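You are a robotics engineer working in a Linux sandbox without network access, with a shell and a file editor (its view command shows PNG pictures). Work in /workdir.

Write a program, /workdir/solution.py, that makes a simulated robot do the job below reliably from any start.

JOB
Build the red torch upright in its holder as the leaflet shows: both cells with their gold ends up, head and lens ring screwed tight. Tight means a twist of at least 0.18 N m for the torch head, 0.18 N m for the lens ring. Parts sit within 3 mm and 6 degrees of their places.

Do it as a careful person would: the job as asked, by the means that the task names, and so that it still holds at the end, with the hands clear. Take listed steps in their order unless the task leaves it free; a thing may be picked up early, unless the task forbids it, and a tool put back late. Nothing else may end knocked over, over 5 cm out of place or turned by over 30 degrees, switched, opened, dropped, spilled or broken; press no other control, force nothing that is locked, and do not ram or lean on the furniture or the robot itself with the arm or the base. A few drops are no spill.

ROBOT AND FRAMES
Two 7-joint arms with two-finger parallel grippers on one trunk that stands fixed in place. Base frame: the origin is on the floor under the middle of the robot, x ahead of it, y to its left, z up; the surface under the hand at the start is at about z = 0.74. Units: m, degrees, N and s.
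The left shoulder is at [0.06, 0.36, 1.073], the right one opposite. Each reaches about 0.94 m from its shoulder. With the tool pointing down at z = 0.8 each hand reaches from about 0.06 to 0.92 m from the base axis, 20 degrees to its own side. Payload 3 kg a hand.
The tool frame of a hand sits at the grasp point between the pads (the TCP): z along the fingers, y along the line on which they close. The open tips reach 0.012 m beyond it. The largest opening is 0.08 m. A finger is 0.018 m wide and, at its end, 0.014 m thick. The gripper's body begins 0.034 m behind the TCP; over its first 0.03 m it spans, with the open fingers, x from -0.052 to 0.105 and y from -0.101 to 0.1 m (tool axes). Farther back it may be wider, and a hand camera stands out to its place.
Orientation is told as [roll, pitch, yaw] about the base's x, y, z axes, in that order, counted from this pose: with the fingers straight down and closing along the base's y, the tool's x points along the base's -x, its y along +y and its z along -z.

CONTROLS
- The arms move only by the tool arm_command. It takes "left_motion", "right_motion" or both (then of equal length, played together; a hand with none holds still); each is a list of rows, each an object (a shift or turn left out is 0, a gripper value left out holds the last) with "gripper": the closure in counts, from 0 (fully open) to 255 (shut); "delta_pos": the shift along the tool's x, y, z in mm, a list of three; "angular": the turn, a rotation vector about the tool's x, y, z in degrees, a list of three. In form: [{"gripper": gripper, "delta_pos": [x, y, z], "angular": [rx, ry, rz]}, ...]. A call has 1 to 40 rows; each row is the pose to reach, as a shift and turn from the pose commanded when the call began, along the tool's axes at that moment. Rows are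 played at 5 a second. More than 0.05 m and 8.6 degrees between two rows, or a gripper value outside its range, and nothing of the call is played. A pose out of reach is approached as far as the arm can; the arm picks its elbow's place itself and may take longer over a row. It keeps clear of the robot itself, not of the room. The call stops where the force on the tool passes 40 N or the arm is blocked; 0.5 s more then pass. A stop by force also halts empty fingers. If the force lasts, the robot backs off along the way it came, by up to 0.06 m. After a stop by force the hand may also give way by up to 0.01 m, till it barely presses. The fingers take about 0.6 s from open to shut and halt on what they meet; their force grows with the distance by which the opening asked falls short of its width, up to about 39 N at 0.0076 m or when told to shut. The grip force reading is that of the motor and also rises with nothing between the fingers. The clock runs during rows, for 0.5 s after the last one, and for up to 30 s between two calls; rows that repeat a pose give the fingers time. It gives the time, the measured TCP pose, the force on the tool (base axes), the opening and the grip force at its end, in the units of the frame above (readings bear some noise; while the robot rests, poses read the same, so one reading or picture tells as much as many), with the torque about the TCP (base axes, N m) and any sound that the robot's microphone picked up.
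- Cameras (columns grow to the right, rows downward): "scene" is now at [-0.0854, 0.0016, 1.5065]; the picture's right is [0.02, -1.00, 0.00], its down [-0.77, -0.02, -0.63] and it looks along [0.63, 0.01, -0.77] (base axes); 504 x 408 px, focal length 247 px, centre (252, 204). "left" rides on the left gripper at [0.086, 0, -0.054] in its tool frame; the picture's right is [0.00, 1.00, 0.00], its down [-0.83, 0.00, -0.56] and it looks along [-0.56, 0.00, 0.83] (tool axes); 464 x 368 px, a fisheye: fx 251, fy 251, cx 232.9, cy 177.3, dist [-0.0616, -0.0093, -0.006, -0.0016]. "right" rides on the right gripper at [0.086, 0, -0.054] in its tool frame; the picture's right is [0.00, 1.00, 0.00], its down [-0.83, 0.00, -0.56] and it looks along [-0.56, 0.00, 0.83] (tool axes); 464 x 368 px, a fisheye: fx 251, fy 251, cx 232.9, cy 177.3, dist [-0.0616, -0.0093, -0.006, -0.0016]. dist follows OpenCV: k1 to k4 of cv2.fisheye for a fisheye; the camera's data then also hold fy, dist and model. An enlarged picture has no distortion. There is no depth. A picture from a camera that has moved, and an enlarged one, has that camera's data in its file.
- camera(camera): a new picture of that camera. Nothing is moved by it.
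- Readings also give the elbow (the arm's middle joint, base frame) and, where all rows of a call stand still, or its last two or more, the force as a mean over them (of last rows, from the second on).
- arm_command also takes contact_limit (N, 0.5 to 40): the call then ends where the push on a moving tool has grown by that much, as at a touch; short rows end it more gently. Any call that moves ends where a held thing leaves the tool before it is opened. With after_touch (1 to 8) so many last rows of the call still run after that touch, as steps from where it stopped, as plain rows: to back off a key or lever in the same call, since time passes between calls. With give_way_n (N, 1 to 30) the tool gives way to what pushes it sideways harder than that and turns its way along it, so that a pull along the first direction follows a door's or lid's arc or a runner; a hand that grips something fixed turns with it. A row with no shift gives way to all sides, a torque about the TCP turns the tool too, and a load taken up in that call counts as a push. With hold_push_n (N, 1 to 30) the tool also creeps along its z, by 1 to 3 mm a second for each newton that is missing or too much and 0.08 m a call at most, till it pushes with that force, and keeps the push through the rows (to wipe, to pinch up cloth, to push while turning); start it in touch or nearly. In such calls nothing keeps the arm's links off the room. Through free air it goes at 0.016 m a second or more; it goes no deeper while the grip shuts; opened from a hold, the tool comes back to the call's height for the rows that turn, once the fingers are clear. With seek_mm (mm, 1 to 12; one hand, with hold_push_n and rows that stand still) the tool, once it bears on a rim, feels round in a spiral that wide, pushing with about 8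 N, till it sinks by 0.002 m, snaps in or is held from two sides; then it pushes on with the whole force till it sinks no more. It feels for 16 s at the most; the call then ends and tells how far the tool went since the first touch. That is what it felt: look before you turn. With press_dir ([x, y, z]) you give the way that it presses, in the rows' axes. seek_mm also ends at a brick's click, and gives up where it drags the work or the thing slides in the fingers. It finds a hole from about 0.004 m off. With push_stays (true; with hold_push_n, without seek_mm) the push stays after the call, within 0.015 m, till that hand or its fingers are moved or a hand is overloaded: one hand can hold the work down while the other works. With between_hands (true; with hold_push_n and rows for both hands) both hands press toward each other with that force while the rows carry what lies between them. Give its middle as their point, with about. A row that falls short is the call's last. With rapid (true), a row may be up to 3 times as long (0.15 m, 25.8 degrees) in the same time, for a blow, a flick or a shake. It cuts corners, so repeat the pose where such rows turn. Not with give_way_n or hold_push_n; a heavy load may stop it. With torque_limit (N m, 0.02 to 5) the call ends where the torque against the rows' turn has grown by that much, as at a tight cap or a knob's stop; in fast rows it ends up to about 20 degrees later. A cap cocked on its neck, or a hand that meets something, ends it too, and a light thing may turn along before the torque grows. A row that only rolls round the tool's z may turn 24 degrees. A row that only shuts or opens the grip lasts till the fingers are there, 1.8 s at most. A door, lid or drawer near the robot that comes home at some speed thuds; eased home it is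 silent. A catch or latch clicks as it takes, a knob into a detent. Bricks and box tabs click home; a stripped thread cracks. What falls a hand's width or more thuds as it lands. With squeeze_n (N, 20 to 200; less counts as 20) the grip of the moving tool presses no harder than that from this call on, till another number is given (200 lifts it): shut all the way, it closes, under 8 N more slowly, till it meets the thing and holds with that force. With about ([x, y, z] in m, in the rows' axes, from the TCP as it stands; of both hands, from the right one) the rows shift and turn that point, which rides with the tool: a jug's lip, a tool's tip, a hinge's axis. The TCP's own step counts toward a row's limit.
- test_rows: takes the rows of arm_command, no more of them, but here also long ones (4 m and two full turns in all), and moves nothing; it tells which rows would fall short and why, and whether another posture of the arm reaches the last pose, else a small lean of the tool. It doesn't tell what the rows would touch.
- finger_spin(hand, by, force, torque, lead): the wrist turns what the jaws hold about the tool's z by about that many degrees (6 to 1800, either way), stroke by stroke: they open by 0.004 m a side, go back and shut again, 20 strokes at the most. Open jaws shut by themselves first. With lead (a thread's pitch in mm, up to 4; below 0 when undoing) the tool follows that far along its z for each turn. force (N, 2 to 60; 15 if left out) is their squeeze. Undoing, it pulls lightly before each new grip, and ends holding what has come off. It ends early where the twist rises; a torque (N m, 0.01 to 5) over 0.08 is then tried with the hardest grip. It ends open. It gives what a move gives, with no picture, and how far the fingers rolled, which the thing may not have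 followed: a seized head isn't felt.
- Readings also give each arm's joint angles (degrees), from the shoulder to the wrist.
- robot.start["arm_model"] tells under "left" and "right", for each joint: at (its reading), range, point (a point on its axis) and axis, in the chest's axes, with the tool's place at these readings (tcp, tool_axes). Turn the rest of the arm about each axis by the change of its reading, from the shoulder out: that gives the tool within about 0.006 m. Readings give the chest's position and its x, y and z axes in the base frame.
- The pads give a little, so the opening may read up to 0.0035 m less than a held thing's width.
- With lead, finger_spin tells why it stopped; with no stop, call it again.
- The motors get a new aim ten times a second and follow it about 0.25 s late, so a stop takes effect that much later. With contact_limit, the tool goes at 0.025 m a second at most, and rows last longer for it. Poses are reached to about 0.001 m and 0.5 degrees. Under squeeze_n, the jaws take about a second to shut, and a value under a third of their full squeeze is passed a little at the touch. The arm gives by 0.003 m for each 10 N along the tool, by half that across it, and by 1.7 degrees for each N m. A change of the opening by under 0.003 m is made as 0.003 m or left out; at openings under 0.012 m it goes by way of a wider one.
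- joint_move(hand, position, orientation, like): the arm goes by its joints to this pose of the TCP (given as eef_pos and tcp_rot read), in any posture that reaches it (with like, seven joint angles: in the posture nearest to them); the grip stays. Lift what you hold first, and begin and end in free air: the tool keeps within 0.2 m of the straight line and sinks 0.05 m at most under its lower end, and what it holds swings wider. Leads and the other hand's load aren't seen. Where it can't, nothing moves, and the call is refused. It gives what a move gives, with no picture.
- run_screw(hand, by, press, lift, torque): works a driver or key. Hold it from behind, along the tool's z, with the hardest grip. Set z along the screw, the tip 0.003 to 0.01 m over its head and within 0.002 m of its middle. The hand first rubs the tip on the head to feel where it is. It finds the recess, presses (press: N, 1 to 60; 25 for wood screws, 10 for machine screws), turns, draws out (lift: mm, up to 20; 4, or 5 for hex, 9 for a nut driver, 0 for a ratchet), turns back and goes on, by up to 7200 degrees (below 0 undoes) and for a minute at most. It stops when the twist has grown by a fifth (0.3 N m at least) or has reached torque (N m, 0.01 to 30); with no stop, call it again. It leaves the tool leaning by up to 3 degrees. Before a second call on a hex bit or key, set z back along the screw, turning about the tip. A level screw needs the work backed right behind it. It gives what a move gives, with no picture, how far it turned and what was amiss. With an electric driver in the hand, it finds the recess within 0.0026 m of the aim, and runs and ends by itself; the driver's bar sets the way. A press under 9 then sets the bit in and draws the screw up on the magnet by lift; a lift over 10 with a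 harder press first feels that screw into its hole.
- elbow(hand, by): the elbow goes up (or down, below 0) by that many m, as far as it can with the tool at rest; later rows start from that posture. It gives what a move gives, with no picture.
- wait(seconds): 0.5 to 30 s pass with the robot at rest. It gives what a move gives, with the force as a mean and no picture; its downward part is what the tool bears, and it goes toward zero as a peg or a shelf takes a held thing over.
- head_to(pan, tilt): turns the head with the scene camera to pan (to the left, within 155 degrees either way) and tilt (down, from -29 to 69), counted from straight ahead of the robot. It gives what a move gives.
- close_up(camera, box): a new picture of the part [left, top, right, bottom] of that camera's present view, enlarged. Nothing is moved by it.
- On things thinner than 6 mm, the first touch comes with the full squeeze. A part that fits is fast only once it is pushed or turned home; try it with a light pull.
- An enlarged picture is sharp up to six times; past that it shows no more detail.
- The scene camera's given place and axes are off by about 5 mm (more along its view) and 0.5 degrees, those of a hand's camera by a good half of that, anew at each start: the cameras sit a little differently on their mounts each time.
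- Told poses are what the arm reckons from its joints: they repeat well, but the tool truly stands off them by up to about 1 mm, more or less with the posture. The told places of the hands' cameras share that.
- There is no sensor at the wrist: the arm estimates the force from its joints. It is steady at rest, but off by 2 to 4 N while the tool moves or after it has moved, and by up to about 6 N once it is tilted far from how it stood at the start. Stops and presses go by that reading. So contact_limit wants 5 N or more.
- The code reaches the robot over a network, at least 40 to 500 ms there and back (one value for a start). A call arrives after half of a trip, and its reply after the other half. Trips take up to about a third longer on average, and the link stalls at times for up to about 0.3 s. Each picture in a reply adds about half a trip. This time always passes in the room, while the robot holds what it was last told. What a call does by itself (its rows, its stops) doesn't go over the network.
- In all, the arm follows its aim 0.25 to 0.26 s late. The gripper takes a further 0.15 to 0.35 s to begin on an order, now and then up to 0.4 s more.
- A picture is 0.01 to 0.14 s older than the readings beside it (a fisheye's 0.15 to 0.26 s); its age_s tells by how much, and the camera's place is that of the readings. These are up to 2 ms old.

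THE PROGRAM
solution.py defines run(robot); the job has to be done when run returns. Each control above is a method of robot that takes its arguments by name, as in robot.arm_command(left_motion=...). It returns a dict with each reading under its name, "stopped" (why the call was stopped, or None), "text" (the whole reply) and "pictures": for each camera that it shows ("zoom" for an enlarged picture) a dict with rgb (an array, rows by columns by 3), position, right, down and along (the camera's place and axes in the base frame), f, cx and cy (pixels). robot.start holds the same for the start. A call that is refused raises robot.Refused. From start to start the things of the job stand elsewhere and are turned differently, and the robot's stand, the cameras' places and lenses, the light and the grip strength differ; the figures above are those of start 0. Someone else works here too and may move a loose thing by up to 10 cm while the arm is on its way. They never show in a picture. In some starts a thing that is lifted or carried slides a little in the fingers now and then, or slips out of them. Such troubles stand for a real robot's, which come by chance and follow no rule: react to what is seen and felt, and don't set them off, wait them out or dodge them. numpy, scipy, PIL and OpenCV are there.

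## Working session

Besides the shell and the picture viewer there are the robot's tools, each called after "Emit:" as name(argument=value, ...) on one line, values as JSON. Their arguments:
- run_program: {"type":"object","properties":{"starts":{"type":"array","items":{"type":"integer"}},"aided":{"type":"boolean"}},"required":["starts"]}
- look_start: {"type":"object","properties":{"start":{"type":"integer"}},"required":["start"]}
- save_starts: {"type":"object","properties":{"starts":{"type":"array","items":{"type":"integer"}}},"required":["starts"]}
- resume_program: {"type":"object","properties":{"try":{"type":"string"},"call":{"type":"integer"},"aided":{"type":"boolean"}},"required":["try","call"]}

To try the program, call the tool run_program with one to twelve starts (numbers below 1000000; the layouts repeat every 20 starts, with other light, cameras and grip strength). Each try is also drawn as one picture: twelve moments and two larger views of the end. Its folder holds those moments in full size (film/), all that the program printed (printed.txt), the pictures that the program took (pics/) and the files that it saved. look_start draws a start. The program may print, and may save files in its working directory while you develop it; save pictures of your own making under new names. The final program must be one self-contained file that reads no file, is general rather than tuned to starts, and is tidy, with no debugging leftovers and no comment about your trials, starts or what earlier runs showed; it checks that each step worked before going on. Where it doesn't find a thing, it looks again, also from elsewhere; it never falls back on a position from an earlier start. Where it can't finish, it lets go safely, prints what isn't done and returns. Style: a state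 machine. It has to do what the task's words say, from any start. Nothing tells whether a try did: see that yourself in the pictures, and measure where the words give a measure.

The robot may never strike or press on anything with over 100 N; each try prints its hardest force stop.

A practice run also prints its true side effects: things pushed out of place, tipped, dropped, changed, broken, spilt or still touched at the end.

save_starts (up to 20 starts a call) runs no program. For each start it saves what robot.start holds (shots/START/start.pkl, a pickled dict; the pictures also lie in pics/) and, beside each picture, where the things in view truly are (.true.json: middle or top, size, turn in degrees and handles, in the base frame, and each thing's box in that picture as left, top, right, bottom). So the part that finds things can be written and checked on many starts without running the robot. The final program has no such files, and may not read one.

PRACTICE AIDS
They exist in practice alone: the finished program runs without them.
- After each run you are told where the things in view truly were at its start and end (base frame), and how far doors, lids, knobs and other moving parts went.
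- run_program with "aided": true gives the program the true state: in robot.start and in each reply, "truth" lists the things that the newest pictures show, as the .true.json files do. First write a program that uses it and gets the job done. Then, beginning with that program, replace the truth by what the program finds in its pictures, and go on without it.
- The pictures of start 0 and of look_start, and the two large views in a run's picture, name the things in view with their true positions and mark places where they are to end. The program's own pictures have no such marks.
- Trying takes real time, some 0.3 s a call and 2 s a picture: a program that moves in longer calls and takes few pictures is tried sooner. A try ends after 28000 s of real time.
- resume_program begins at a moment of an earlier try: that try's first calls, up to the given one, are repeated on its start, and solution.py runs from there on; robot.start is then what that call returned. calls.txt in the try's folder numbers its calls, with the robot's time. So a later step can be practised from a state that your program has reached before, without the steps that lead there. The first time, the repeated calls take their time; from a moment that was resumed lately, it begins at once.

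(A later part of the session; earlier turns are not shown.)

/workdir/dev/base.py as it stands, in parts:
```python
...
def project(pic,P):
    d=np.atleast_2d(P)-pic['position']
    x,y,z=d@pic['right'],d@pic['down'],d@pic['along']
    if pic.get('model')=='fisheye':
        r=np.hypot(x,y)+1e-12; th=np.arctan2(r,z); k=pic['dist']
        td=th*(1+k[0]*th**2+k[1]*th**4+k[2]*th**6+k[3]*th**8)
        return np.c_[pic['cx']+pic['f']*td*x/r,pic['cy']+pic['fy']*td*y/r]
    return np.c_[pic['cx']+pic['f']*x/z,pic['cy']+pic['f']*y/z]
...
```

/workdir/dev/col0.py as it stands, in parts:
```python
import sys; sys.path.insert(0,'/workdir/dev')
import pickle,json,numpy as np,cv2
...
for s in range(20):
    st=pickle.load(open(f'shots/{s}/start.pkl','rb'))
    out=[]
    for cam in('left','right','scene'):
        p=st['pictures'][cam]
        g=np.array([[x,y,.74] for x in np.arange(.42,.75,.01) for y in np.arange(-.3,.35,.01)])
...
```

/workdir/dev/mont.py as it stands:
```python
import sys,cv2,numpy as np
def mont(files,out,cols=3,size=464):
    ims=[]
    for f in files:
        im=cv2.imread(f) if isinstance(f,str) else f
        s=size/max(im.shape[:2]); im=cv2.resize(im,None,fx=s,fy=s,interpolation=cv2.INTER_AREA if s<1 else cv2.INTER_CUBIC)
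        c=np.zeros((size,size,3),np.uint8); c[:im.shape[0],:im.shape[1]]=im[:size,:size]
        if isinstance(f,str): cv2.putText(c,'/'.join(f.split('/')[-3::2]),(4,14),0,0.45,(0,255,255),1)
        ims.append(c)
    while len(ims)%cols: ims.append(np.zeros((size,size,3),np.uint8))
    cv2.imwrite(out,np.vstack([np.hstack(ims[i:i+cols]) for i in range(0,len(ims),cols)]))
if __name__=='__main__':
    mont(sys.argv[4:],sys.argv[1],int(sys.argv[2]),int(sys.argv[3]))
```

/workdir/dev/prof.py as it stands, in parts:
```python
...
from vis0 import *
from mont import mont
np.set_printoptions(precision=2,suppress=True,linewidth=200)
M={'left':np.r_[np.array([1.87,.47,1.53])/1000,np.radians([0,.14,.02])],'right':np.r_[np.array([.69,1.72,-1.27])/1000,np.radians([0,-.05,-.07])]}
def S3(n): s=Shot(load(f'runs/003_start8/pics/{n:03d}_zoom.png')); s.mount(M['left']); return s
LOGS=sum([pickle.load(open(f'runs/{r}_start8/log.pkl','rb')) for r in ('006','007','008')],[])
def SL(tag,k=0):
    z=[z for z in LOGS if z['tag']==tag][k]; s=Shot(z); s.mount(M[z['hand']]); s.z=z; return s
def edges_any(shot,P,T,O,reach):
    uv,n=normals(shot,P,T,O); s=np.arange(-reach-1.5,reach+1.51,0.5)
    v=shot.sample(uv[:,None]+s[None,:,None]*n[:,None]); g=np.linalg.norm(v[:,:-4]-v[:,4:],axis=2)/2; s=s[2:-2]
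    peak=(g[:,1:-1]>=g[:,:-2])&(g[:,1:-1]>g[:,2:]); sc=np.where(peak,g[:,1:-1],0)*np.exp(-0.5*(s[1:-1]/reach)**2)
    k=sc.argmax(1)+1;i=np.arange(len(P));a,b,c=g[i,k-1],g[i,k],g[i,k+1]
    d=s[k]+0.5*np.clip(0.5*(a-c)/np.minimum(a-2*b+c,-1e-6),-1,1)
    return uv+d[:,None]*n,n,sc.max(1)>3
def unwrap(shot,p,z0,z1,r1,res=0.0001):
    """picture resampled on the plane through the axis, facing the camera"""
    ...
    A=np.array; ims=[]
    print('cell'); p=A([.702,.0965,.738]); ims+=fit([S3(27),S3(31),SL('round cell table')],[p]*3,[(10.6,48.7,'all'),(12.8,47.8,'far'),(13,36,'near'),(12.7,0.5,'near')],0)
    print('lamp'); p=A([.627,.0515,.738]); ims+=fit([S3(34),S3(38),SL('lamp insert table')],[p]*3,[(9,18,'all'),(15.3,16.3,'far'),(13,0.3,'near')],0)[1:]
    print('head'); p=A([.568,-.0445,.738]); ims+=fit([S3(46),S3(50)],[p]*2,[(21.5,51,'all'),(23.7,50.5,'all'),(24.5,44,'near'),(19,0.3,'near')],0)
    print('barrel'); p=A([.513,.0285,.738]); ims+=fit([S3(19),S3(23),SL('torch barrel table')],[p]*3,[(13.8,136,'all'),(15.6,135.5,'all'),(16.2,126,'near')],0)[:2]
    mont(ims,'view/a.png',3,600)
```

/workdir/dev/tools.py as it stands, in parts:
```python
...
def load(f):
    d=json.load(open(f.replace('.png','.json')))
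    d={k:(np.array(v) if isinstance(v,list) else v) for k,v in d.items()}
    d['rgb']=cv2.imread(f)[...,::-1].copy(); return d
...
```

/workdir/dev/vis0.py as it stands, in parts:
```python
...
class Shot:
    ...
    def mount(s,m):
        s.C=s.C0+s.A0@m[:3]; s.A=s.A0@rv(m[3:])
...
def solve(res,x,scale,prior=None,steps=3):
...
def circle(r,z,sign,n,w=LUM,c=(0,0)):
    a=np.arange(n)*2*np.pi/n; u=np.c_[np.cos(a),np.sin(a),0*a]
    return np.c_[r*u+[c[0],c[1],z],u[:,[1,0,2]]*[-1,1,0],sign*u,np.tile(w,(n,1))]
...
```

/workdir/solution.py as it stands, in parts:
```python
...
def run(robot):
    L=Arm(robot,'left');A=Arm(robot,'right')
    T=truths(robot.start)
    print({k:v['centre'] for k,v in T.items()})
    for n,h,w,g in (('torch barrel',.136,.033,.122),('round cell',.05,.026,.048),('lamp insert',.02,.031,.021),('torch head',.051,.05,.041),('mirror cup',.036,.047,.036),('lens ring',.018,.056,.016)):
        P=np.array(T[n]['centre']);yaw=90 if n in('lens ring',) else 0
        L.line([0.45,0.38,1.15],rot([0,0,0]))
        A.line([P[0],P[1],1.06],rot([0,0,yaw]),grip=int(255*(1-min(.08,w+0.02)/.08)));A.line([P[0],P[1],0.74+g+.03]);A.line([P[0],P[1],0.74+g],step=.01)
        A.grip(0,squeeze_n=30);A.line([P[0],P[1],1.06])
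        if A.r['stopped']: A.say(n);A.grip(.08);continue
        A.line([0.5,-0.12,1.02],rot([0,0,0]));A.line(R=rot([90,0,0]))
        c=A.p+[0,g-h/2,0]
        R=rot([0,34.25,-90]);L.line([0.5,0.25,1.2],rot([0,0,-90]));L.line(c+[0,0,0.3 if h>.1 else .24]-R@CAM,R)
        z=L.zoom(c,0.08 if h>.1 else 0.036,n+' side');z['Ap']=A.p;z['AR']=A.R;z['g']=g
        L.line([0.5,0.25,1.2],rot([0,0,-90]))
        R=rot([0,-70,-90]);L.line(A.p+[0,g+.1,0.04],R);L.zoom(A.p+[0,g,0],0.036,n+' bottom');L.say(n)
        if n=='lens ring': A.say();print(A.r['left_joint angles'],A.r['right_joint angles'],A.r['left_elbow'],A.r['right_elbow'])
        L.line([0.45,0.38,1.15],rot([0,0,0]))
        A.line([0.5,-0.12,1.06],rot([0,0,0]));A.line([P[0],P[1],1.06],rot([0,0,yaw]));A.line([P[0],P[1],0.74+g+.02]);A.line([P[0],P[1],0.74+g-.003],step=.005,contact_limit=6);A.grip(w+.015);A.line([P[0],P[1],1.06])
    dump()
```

```bash
mkdir -p /workdir/src && cd /workdir && cat > src/a_model.py <<'E'
"""Builds the red torch upright in its holder, as a state machine.

Lengths are in metres and angles in degrees, in the robot's base frame, unless a name says otherwise.
"""
import re
from dataclasses import dataclass, field
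from enum import Enum, auto
from functools import lru_cache

import cv2
import numpy as np
from scipy.spatial.transform import Rotation

MM = 0.001
UP = np.array([0.0, 0.0, 1.0])
TABLE_Z = 0.74


# ---------------------------------------------------------------------------------------------
# Geometry
# ---------------------------------------------------------------------------------------------

def unit(v):
    return v / (np.linalg.norm(v, axis=-1, keepdims=True) + 1e-12)


def turn(rotvec):
    """Rotation matrix of a rotation vector in radians."""
    return cv2.Rodrigues(np.asarray(rotvec, float))[0]


def about_z(degrees):
    return turn(np.radians(degrees) * UP)


def wrap(angle, period=360.0):
    return (angle + period / 2) % period - period / 2


def bearing(v):
    return np.degrees(np.arctan2(v[1], v[0]))


@dataclass
class Pose:
    """A rigid frame. For a part: the middle of its underside, with z along its axis."""
    at: np.ndarray
    axes: np.ndarray = field(default_factory=lambda: np.eye(3))

    @property
    def axis(self):
        return self.axes[:, 2]

    def __call__(self, points):
        return np.asarray(points) @ self.axes.T + self.at

    def __mul__(self, other):
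        return Pose(self(other.at), self.axes @ other.axes)

    def inverse(self):
        return Pose(-self.at @ self.axes, self.axes.T)

    def along(self, height):
        return self.at + height * self.axis


def least_squares(residuals, x, scale, sigma, steps=3):
    """Robust Gauss-Newton fit; sigma is the spread of a prior that draws x toward zero."""
    x = np.array(x, float)
    for _ in range(steps):
        r = residuals(x)
        jacobian = np.array([(residuals(x + 1e-6 * e) - r) / 1e-6 for e in np.eye(len(x))]).T
        weighted = jacobian / ((1 + (r / scale) ** 2) ** 2 * scale ** 2)[:, None]
        x -= np.linalg.solve(weighted.T @ jacobian + np.diag(sigma ** -2.0), weighted.T @ r + x / sigma ** 2)
    return x


# ---------------------------------------------------------------------------------------------
# The things of the job
# ---------------------------------------------------------------------------------------------

TABLE, RED, GOLD, BLUE, BLACK, LIGHT, TEAL, MIRROR = range(8)
NOTHING = -1


class Shape:
    """A turned part. Its profile lists (radius mm, height mm, colour up to the next point)."""

    def __init__(self, name, profile, surround=5 * MM):
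        self.name, self.surround = name, surround
        self.points = np.array([p[:2] for p in profile], float) * MM
        self.colours = np.array([p[2] for p in profile[:-1]])
        self.radius, self.height = self.points.max(axis=0)

    def cast(self, origins, rays):
        """Distance and colour of what each ray meets first, in the part's own frame."""
        (r0, z0), (r1, z1) = self.points[:-1].T, self.points[1:].T
        o, d = np.broadcast_arrays(origins, rays)
        oz, dz = o[:, 2:], d[:, 2:]
        oo, od, dd = ((u[:, :2] * v[:, :2]).sum(1)[:, None] for u, v in ((o, o), (o, d), (d, d)))
        flat = np.abs(z1 - z0) < 1e-6
        slope = (r1 - r0) / np.where(flat, 1, z1 - z0)
        base, gain = r0 + slope * (oz - z0), slope * dz
        a, b, c = dd - gain ** 2, od - base * gain, oo - base ** 2
        with np.errstate(all='ignore'):
            t = (z0 - oz) / dz
            r = np.sqrt(oo + 2 * od * t + dd * t * t)
            best = np.where(flat & ((r - r0) * (r - r1) <= 0), t, np.inf)
            for sign in (-1, 1):
                t = (-b + sign * np.sqrt(b * b - a * c)) / a
                z = oz + t * dz
                best = np.where(~flat & ((z - z0) * (z - z1) <= 0) & (t < best), t, best)
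        distance = best.min(1)
        return distance, np.where(np.isfinite(distance), self.colours[best.argmin(1)], NOTHING)

    @lru_cache(maxsize=None)
    def template(self, slant):
        """Surface points, their colours and surrounding points, seen from +x at that angle to the axis."""
        s, c = np.sin(np.radians(slant)), np.cos(np.radians(slant))
        toward, across, side = np.array([s, 0, c]), np.array([c, 0, -s]), np.array([0.0, 1, 0])
        step = self.radius / 14
        half = np.hypot(self.radius, self.height / 2) + self.surround + 2 * step
        u, v = np.meshgrid(*[np.arange(-int(half / step), int(half / step) + 1) * step] * 2)
        plane = self.height / 2 * UP + u.reshape(-1, 1) * across + v.reshape(-1, 1) * side
        distance, colour = self.cast(plane + toward, -toward)
        outside = (colour == NOTHING).reshape(u.shape).astype(np.uint8)
        away = cv2.distanceTransform(outside, cv2.DIST_L2, 5).ravel() * step
        pick = np.random.default_rng(0).permutation
        on = pick(np.flatnonzero((colour != NOTHING) & (colour != MIRROR)))[:110]
        around = pick(np.flatnonzero(np.abs(away - self.surround) < step * 0.7))[:40]
        return plane[on] + toward * (1 - distance[on, None]), colour[on], plane[around]

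    def edges(self, eye):
        """The colour borders and outlines that show from eye: points, tangents and the colours at both sides."""
        points, tangents = [], []
        for r, z in self.points[self.points[:, 0] > 2 * MM]:
            a = np.linspace(0, 2 * np.pi, int(r * 3600), endpoint=False)
            points.append(np.c_[r * np.cos(a), r * np.sin(a), np.full(len(a), z)])
            tangents.append(np.c_[-np.sin(a), np.cos(a), 0 * a])
        for (r0, z0), (r1, z1) in zip(self.points[:-1], self.points[1:]):
            if abs(z1 - z0) < 3 * MM:
                continue
            cosine = (r0 + (r1 - r0) / (z1 - z0) * (eye[2] - z0)) / (np.hypot(*eye[:2]) + 1e-9)
            for sign in (-1, 1) if abs(cosine) < 1 else ():
                a = np.arctan2(eye[1], eye[0]) + sign * np.arccos(cosine)
                ends = [[r * np.cos(a), r * np.sin(a), z] for r, z in ((r0, z0), (r1, z1))]
                line, tangent = along_line(*ends, 2 * MM)
                points.append(line)
                tangents.append(tangent)
        points, tangents = np.vstack(points), np.vstack(tangents)
        normals = unit(np.cross(points - eye, tangents))
        reach = np.linalg.norm(points - eye, axis=1)
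        near = [self.cast(eye, unit(points + s * 0.05 * MM * normals - eye)) for s in (-1, 1)]
        wide = [self.cast(eye, unit(points + s * 0.4 * MM * normals - eye))[1] for s in (-1, 1)]
        keep = (np.abs(np.minimum(near[0][0], near[1][0]) - reach) < 2 * MM) & (near[0][1] != near[1][1])
        keep &= (near[0][1] == wide[0]) & (near[1][1] == wide[1])
        sides = np.c_[wide[0], wide[1]]
        sides[sides == MIRROR] = NOTHING
        keep &= sides.max(1) != NOTHING
        return Edges(points, tangents, sides)[keep]


@dataclass
class Edges:
    """Points on edges; sides holds the colours before and after each, along (line of sight x tangent)."""
    points: np.ndarray
    tangents: np.ndarray
    sides: np.ndarray

    def __getitem__(self, which):
        return Edges(self.points[which], self.tangents[which], self.sides[which])

    def __add__(self, other):
        return Edges(*(np.vstack(pair) for pair in zip(vars(self).values(), vars(other).values())))


def along_line(start, end, spacing):
    """Evenly spaced points between two ends, and the line's direction at each."""
    start, end = np.array(start, float), np.array(end, float)
    count = max(1, int(np.linalg.norm(end - start) / spacing))
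    share = np.arange(1, count + 1)[:, None] / (count + 1)
    return start + share * (end - start), np.tile(unit(end - start), (count, 1))


BARREL = Shape('barrel', [(0, 0, BLACK), (18.3, 0, BLACK), (18.3, 26, BLACK), (16.4, 26, RED), (16.4, 126, LIGHT),
                          (15.9, 126.1, LIGHT), (15.9, 135.3, LIGHT), (15.2, 136, LIGHT), (13.9, 136, BLACK),
                          (13.9, 28, BLACK), (0, 28, None)])
CELL = Shape('cell', [(0, 0, LIGHT), (10.5, 0, BLUE), (12.9, 0, BLUE), (13, 34, GOLD), (13, 47.5, GOLD),
                      (12, 48.5, GOLD), (10.5, 48.7, LIGHT), (3, 48.7, LIGHT), (3, 50, LIGHT), (0, 50, None)])
LAMP = Shape('lamp insert', [(0, 0, GOLD), (12, 0, GOLD), (13, 1, GOLD), (13, 7, GOLD), (15.3, 7, GOLD),
                             (15.3, 16.3, GOLD), (14.5, 17, GOLD), (9, 17, LIGHT), (9, 18, LIGHT), (2.5, 18, MIRROR),
                             (2.5, 20, MIRROR), (0, 20, None)])
HEAD = Shape('head', [(13, 20, RED), (16.5, 20, RED), (16.5, 0, RED), (19.2, 0, RED), (19.2, 20, RED), (25, 33, RED),
                      (25, 44, RED), (24, 44, LIGHT), (24, 50.3, LIGHT), (23.3, 51, LIGHT), (21.6, 51, RED),
                      (21.6, 33, RED), (13, 22, RED), (13, 20, None)])
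CUP = Shape('mirror cup', [(5.5, 0, LIGHT), (9, 0, MIRROR), (20.7, 19, MIRROR), (20.7, 28, MIRROR), (23.5, 28, MIRROR),
                           (23.5, 36, LIGHT), (21, 36, LIGHT), (19.5, 19, LIGHT), (5.5, 1, LIGHT), (5.5, 0, None)])
RING = Shape('lens ring', [(24.7, 0, BLACK), (27.6, 0, BLACK), (27.6, 18, BLACK), (21, 18, BLACK), (21, 15, BLACK),
                           (24.7, 15, BLACK), (24.7, 0, None)])
HOLDER = Shape('holder', [(42, 0, TEAL), (42, 10, TEAL), (26.5, 10, LIGHT), (26.5, 34, LIGHT), (18.8, 34, MIRROR),
                          (18.8, 10, MIRROR), (0, 10, None)], surround=30 * MM)
E
cat > /tmp/a.py <<'E'
import sys; sys.path.insert(0,'/workdir/dev'); sys.path.insert(0,'/workdir/src')
from a_model import *
import pickle,json,base
import matplotlib; matplotlib.use('Agg'); import matplotlib.pyplot as plt
SH={'torch barrel':BARREL,'round cell':CELL,'lamp insert':LAMP,'torch head':HEAD,'mirror cup':CUP,'lens ring':RING}
D={k:[] for k in range(8)}
for s in range(20):
    st=pickle.load(open(f'shots/{s}/start.pkl','rb'))
    for cam in('left','right'):
        p=st['pictures'][cam]; img=cv2.GaussianBlur(p['rgb'].astype(np.float32),(0,0),.7)
        g=np.array([[x,y,.74] for x in np.arange(.42,.75,.01) for y in np.arange(-.3,.35,.01)])
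        uv=base.project(p,g).astype(int); h,w=p['rgb'].shape[:2]
        ok=(uv[:,0]>20)&(uv[:,0]<w-20)&(uv[:,1]>0)&(uv[:,1]<230)
        c=img[uv[ok,1],uv[ok,0]]; m=np.median(c,0); img=img/m*[.88,1,.86]
        D[0].append(img[uv[ok,1],uv[ok,0]][::3])
        for t in json.load(open(f'shots/{s}/pics/000_{cam}.true.json'))['things']:
            if t['name'] not in SH: continue
            S=SH[t['name']]; at=np.r_[t['centre'][:2],.74]; v=p['position']-at-S.height/2*UP
            P,col,_=S.template(int(np.degrees(np.arccos(unit(v)[2]))))
            uv=base.project(p,Pose(at,about_z(bearing(v)))(P)).astype(int)
            if (uv[:,0]<40).any() or (uv[:,0]>420).any() or (uv[:,1]>230).any() or (uv[:,1]<0).any(): continue
            for k in set(col): D[k if S is not CUP else 7].append(img[uv[col==k,1],uv[col==k,0]])
fig,ax=plt.subplots(2,4,figsize=(18,9))
for k,a in zip(range(8),ax.ravel()):
    if not D[k]: continue
    c=np.vstack(D[k]); l=np.log(c+.08)
    a.scatter(l[:,0]-l[:,1],l[:,2]-l[:,1],c=np.clip(c/1.9,0,1),s=6); a.set_xlim(-1,1.8); a.set_ylim(-1.6,.8); a.set_title(str(k)+str(np.percentile(c.max(1),[5,25,50,75,95]).round(2))); a.grid()
plt.tight_layout(); plt.savefig('view/a.png',dpi=80)
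E
python3 /tmp/a.py
```

```text
Traceback (most recent call last):
  File "/tmp/a.py", line 4, in <module>
    import matplotlib; matplotlib.use('Agg'); import matplotlib.pyplot as plt
    ^^^^^^^^^^^^^^^^^
ModuleNotFoundError: No module named 'matplotlib'
```

```bash
cd /workdir && python3 - <<'E'
s=open('/tmp/a.py').read()
s=s.replace("import matplotlib; matplotlib.use('Agg'); import matplotlib.pyplot as plt\n","")
s=s[:s.index('fig,ax')]+'''
from mont import mont
ims=[]
for k in range(8):
    im=np.full((420,420,3),(90,60,90),np.uint8)
    X=lambda a,b:(int((a+1)*150),int((0.9-b)*150))
    for v in np.arange(-2,2,.5):
        cv2.line(im,X(v,-2),X(v,2),(130,130,130) if v else (255,255,255)); cv2.line(im,X(-2,v),X(2,v),(130,130,130) if v else (255,255,255))
    if D[k]:
        c=np.vstack(D[k]); l=np.log(c+.08)
        for q,cc in zip(l,c): cv2.circle(im,X(q[0]-q[1],q[2]-q[1]),1,tuple(int(v) for v in np.clip(cc[::-1]*135,0,255)),-1)
        cv2.putText(im,str(k)+str(np.percentile(c.max(1),[5,25,50,75,95]).round(2)),(5,410),0,.55,(0,255,255),1)
    ims.append(im)
mont(ims,'view/a.png',4,420)
'''
open('/tmp/a.py','w').write(s)
E
python3 /tmp/a.py
```

```text
(no output)
```

View /workdir/view/a.png

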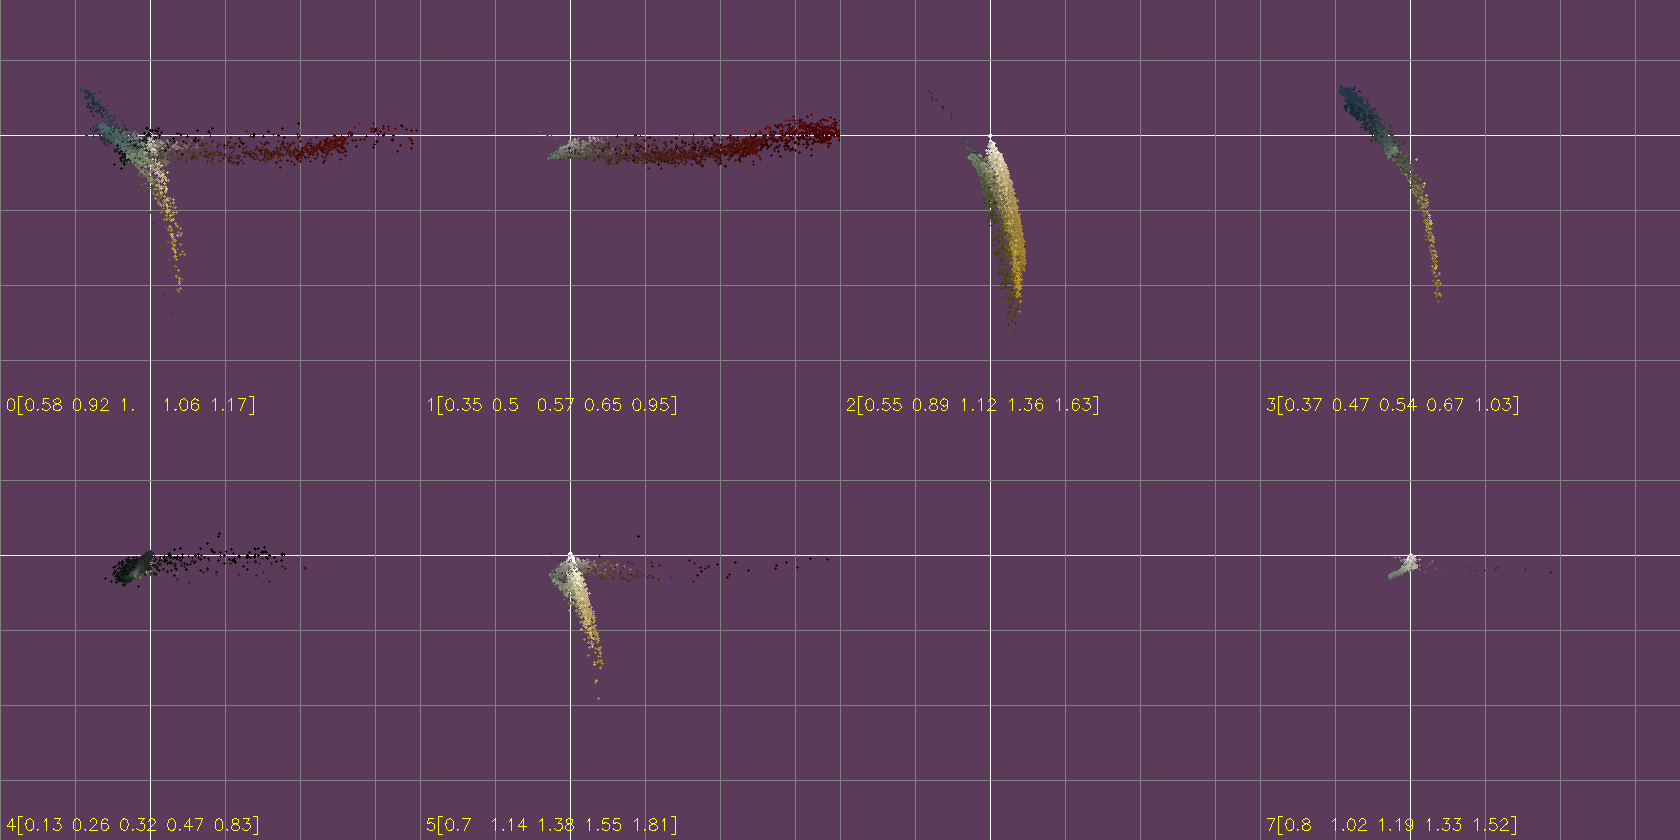

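```bash
cd /workdir && sed -i 's/^TABLE, RED, GOLD, BLUE, BLACK, LIGHT, TEAL, MIRROR = range(8)/TABLE, RED, GOLD, BLUE, BLACK, LIGHT, MIRROR = range(7)/; s/TEAL/BLUE/g' src/a_model.py && cat > src/b_vision.py <<'E'


# ---------------------------------------------------------------------------------------------
# Seeing
# ---------------------------------------------------------------------------------------------

TABLE_TINT = np.array([0.88, 1.0, 0.86])
CELL_SIZE = 4 * MM
GRID = np.stack(np.meshgrid(np.arange(0.2, 1.1, CELL_SIZE), np.arange(-0.7, 0.85, CELL_SIZE), [TABLE_Z],
                            indexing='ij'), axis=-1)[:, :, 0]


def ramp(x, zero, one):
    return np.clip((x - zero) / (one - zero), 0, 1)


def colour_shares(image):
    """How well each pixel of a balanced image fits each of the named colours, from 0 to 1."""
    logs = np.log(image + 0.08)
    a, b, value = logs[..., 0] - logs[..., 1], logs[..., 2] - logs[..., 1], image.max(axis=-1)
    table = ramp(np.hypot(a + 0.12, b + 0.14), 0.13, 0.07) * ramp(value, 0.4, 0.55) * ramp(value, 1.55, 1.35)
    red = ramp(a, 0.15, 0.5) * ramp(b, -0.5, -0.3)
    gold = ramp(b, -0.25, -0.5) * ramp(a, -0.15, -0.05) * ramp(a, 0.5, 0.35)
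    blue = ramp(b - a, 0.12, 0.3)
    black = ramp(value, 0.55, 0.38) * (1 - blue)
    light = np.maximum(ramp(a, -0.1, -0.04) * ramp(value, 0.6, 0.9), ramp(value, 1.2, 1.4)) * (1 - red) * (1 - gold)
    return np.dstack([table, red, gold, blue, black, light]).astype(np.float32)


class View:
    """A picture with its camera. mount is the camera's shift and turn from where the robot says it is."""

    def __init__(self, picture, mount=np.zeros(6)):
        u, _, vt = np.linalg.svd(np.c_[picture['right'], picture['down'], picture['along']])
        self.told = Pose(np.array(picture['position'], float), u @ vt)
        self.focal = np.array([picture['f'], picture.get('fy') or picture['f']])
        self.middle = np.array([picture['cx'], picture['cy']]) - 0.5
        self.lens = picture['dist'] if picture.get('model') == 'fisheye' else None
        self.image = cv2.GaussianBlur(picture['rgb'].astype(np.float32), (0, 0), 0.8)
        self.size = np.array(self.image.shape[1::-1])
        self.hidden = np.zeros(self.image.shape[:2], np.uint8)
        self.remount(mount)

    def remount(self, mount):
        self.camera = self.told * Pose(mount[:3], turn(mount[3:]))
        self.eye = self.camera.at

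    def balance(self, table_colour):
        self.image *= (TABLE_TINT / table_colour).astype(np.float32)
        self.shares = colour_shares(self.image)

    def table_colour(self):
        pixels = self.project(GRID[50:140, 100:260].reshape(-1, 3))
        return np.median(self.sample(self.image, pixels[self.shows(pixels)]), axis=0)

    def project(self, points):
        d = (points - self.eye) @ self.camera.axes
        if self.lens is None:
            return self.middle + self.focal * d[..., :2] / np.maximum(d[..., 2:], MM)
        r = np.linalg.norm(d[..., :2], axis=-1, keepdims=True) + 1e-12
        angle = np.minimum(np.arctan2(r, d[..., 2:]), 1.3)
        angle = angle * np.polyval([*self.lens[::-1], 1], angle ** 2)
        return self.middle + self.focal * angle * d[..., :2] / r

    def sample(self, layer, pixels):
        column, row = np.moveaxis(np.clip(np.rint(pixels), 0, self.size - 1).astype(int), -1, 0)
        return layer[row, column]

    def shows(self, pixels):
        inside = ((pixels > 1) & (pixels < self.size - 2)).all(axis=-1)
        if self.lens is not None:
            inside &= np.linalg.norm(pixels - self.middle, axis=-1) < 0.92 * self.focal[0]
        return inside & (self.sample(self.hidden, pixels) == 0)

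    def outline(self, points, grow=0):
        """Mask of the pixels that the convex hull of the points covers."""
        mask = np.zeros_like(self.hidden)
        hull = cv2.convexHull(np.clip(np.rint(self.project(points)), -5000, 5000).astype(np.int32))
        cv2.fillConvexPoly(mask, hull, 1)
        return cv2.polylines(mask, [hull], True, 1, 2 * grow + 1)

    def match(self, shape, middles, axes):
        """How well the shape fits the picture at each middle and axis (0 to 1), and how much of it is in view."""
        toward = unit(self.eye - middles)
        cosine = (toward * axes).sum(1)
        slants = (np.rint(np.degrees(np.arccos(np.clip(cosine, -1, 1))) / 6) * 6).astype(int)
        first = unit(toward - cosine[:, None] * axes + 1e-9)
        frames = np.stack([first, np.cross(axes, first), axes], axis=1)
        fit, seen = np.zeros((2, len(middles)))
        for slant in np.unique(slants):
            which = slants == slant
            on, colours, around = shape.template(slant)
            pixels = self.project((np.vstack([on, around]) - shape.height / 2 * UP) @ frames[which]
                                  + middles[which, None])
            shown = self.shows(pixels)
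            shares = self.sample(self.shares, pixels) * shown[..., None]
            body, rim = np.arange(len(on)), np.arange(len(on), pixels.shape[1])
            parts = [(body[colours == c], c) for c in np.unique(colours)]
            weights = np.array([shown[:, points].sum(1) for points, _ in parts])
            means = np.array([shares[:, points, c].sum(1) for points, c in parts]) / np.maximum(weights, 1)
            inside = np.exp((np.sqrt(weights) * np.log(0.03 + means)).sum(0) / np.maximum(np.sqrt(weights).sum(0), 1))
            clear = (shares[:, rim, TABLE].sum(1) + 1) / (shown[:, rim].sum(1) + 2)
            fit[which], seen[which] = inside * clear, shown.mean(1)
        return fit, seen


def match(views, shape, middles, axes):
    """The fit of a shape over all views that show most of it; 0 where none does."""
    fits, seen = np.moveaxis([view.match(shape, middles, axes) for view in views], 1, 0)
    weights = ramp(seen, 0.5, 0.9)
    mean = (fits * weights).sum(0) / np.maximum(weights.sum(0), 1)
    return (mean + (fits * weights).max(0)) / 2


def search(views, shape, spots, rests):
    """The best places of a shape among the spots, in any of its rests (height of the middle, axis), best first."""
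    found = []
    for height, axis in rests:
        middles = spots + height * UP
        busy = np.zeros(len(spots), bool)
        for view in views:
            wall = middles + 0.8 * shape.radius * unit((view.eye - middles) * [1, 1, 0])
            for pixels in (view.project(middles), view.project(wall)):
                busy |= view.shows(pixels) & (view.sample(view.shares, pixels)[:, TABLE] < 0.5)
        middles = middles[busy]
        fits = match(views, shape, middles, np.tile(axis, (len(middles), 1)))
        while len(fits) and fits.max() > 0.15:
            best = fits.argmax()
            found.append((fits[best], Pose(middles[best] - shape.height / 2 * axis, frame_along(axis))))
            fits[np.linalg.norm(middles - middles[best], axis=1) < 25 * MM] = 0
    return sorted(found, key=lambda item: -item[0])


def frame_along(axis):
    """Axes with z along the axis and y level."""
    tilt = np.arccos(np.clip(axis[2], -1, 1))
    return about_z(bearing(axis) if abs(axis[2]) < 1 else 0) @ turn([0, tilt, 0])
E
cat > dev/build.py <<'E'
import glob,sys
src=''.join(open(f).read() for f in sorted(glob.glob('/workdir/src/[a-z]_*.py')))
open('/workdir/dev/core.py','w').write(src)
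if len(sys.argv)>1:
    tail=''.join(open(f'/workdir/dev/{t}.py').read() for t in sys.argv[1:] if t!='final')
    open('/workdir/solution.py','w').write(src+tail)
E
cat > dev/t_det.py <<'E'
import sys; sys.path.insert(0,'/workdir/dev')
from core import *
import pickle,json,time
SH={'torch barrel':BARREL,'round cell':CELL,'lamp insert':LAMP,'torch head':HEAD,'mirror cup':CUP,'lens ring':RING,'holder':HOLDER}
spots=GRID[30:180,75:300].reshape(-1,3)
for s in range(20):
    st=pickle.load(open(f'shots/{s}/start.pkl','rb')); t0=time.time()
    V=[View(st['pictures'][c]) for c in('left','right')]
    for v in V: v.hidden[240:]=1; v.balance(v.table_colour())
    T=[]
    for c in('left','right','scene'): T+=json.load(open(f'shots/{s}/pics/000_{c}.true.json'))['things']
    line=''
    for n,S in SH.items():
        F=search(V,S,spots,[(S.height/2,UP)])
        tr={tuple(t['centre'][:2]) for t in T if t['name']==n}
        good=[max([f for f,p in F if np.hypot(*(p.at[:2]-q))<.01]+[0]) for q in tr]
        bad=[(f,p) for f,p in F if all(np.hypot(*(p.at[:2]-q))>=.01 for q in tr)]
        if n=='holder': line+=f" H {[(round(float(f),2),p.at[:2].round(3).tolist()) for f,p in F[:2]]}"
        else: line+=f" {n.split()[1]} {'/'.join(f'{g:.2f}' for g in good)} ({bad[0][0] if bad else 0:.2f})"
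    print(s,line,round(time.time()-t0,1))
E
python3 dev/build.py && python3 dev/t_det.py
```

```text
0  barrel 0.75 (0.32) cell 0.62/0.26 (0.18) insert 0.82 (0.54) head 0.64 (0.32) cup 0.89 (0.59) ring 0.72 (0.31) H [(0.73, [0.632, 0.028]), (0.59, [0.68, -0.368])] 4.7
1  barrel 0.77 (0.26) cell 0.82/0.69 (0.16) insert 0.85 (0.59) head 0.59 (0.30) cup 0.83 (0.59) ring 0.77 (0.31) H [(0.64, [0.628, -0.024]), (0.46, [0.668, -0.4])] 3.4
2  barrel 0.28 (0.23) cell 0.74/0.62 (0.18) insert 0.75 (0.44) head 0.60 (0.24) cup 0.71 (0.64) ring 0.79 (0.30) H [(0.6, [0.532, 0.028]), (0.34, [0.584, -0.352])] 4.6
3  barrel 0.00 (0.24) cell 0.65/0.63 (0.20) insert 0.77 (0.48) head 0.75 (0.44) cup 0.97 (0.64) ring 0.70 (0.27) H [(0.76, [0.628, -0.024]), (0.39, [0.62, -0.048])] 3.3
4  barrel 0.65 (0.24) cell 0.66/0.71 (0.20) insert 0.82 (0.44) head 0.69 (0.37) cup 0.99 (0.75) ring 0.74 (0.22) H [(0.78, [0.584, -0.072]), (0.31, [0.592, -0.096])] 3.2
5  barrel 0.61 (0.24) cell 0.74/0.75 (0.00) insert 0.00 (0.45) head 0.74 (0.36) cup 0.69 (0.61) ring 0.66 (0.22) H [(0.61, [0.584, -0.024]), (0.45, [0.632, -0.4])] 4.0
6  barrel 0.72 (0.20) cell 0.65/0.73 (0.17) insert 0.62 (0.56) head 0.60 (0.31) cup 0.92 (0.46) ring 0.67 (0.31) H [(0.66, [0.732, 0.024]), (0.4, [0.78, -0.36])] 5.0
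7  barrel 0.66 (0.33) cell 0.71/0.60 (0.48) insert 0.67 (0.47) head 0.00 (0.62) cup 0.78 (0.67) ring 0.64 (0.32) H [(0.68, [0.688, -0.072]), (0.46, [0.668, -0.056])] 3.4
8  barrel 0.80 (0.33) cell 0.69/0.73 (0.18) insert 0.76 (0.48) head 0.72 (0.32) cup 0.82 (0.69) ring 0.76 (0.28) H [(0.67, [0.676, -0.072]), (0.37, [0.684, -0.048])] 3.2
9  barrel 0.78 (0.33) cell 0.82/0.57 (0.19) insert 0.75 (0.55) head 0.64 (0.39) cup 0.93 (0.60) ring 0.75 (0.32) H [(0.66, [0.584, -0.072]), (0.29, [0.576, -0.096])] 3.7
10  barrel 0.58 (0.30) cell 0.75/0.55 (0.18) insert 0.64 (0.61) head 0.53 (0.25) cup 0.93 (0.68) ring 0.66 (0.24) H [(0.76, [0.632, -0.068]), (0.35, [0.64, -0.044])] 3.3
11  barrel 0.00 (0.64) cell 0.00/0.00 (0.61) insert 0.71 (0.47) head 0.00 (0.68) cup 0.94 (0.65) ring 0.64 (0.47) H [(0.66, [0.676, -0.06]), (0.33, [0.668, -0.084])] 3.7
12  barrel 0.68 (0.27) cell 0.66/0.67 (0.18) insert 0.67 (0.44) head 0.84 (0.32) cup 0.84 (0.60) ring 0.65 (0.29) H [(0.66, [0.624, 0.036]), (0.39, [0.636, 0.012])] 3.3
13  barrel 0.66 (0.40) cell 0.58/0.75 (0.18) insert 0.71 (0.46) head 0.71 (0.38) cup 0.96 (0.62) ring 0.71 (0.34) H [(0.75, [0.728, -0.024]), (0.5, [0.776, -0.4])] 4.7
14  barrel 0.26 (0.29) cell 0.49/0.78 (0.18) insert 0.72 (0.44) head 0.61 (0.30) cup 0.00 (0.94) ring 0.78 (0.33) H [(0.64, [0.684, 0.024]), (0.29, [0.668, 0.044])] 3.0
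15  barrel 0.75 (0.23) cell 0.64/0.66 (0.20) insert 0.78 (0.44) head 0.00 (0.30) cup 0.99 (0.66) ring 0.85 (0.26) H [(0.74, [0.58, -0.072]), (0.41, [0.588, -0.048])] 3.0
16  barrel 0.73 (0.41) cell 0.73/0.80 (0.22) insert 0.87 (0.55) head 0.70 (0.31) cup 0.94 (0.65) ring 0.74 (0.32) H [(0.81, [0.684, 0.028]), (0.45, [0.724, -0.372])] 3.6
17  barrel 0.51 (0.22) cell 0.77/0.75 (0.18) insert 0.75 (0.46) head 0.65 (0.33) cup 0.98 (0.57) ring 0.82 (0.30) H [(0.8, [0.732, -0.072]), (0.32, [0.74, -0.096])] 2.8
18  barrel 0.72 (0.22) cell 0.62/0.79 (0.21) insert 0.61 (0.48) head 0.68 (0.29) cup 0.84 (0.71) ring 0.71 (0.26) H [(0.75, [0.684, -0.072]), (0.33, [0.66, -0.064])] 4.9
19  barrel 0.60 (0.30) cell 0.55/0.66 (0.19) insert 0.72 (0.36) head 0.68 (0.28) cup 0.97 (0.58) ring 0.74 (0.31) H [(0.72, [0.576, -0.02]), (0.34, [0.592, -0.04])] 3.3
```

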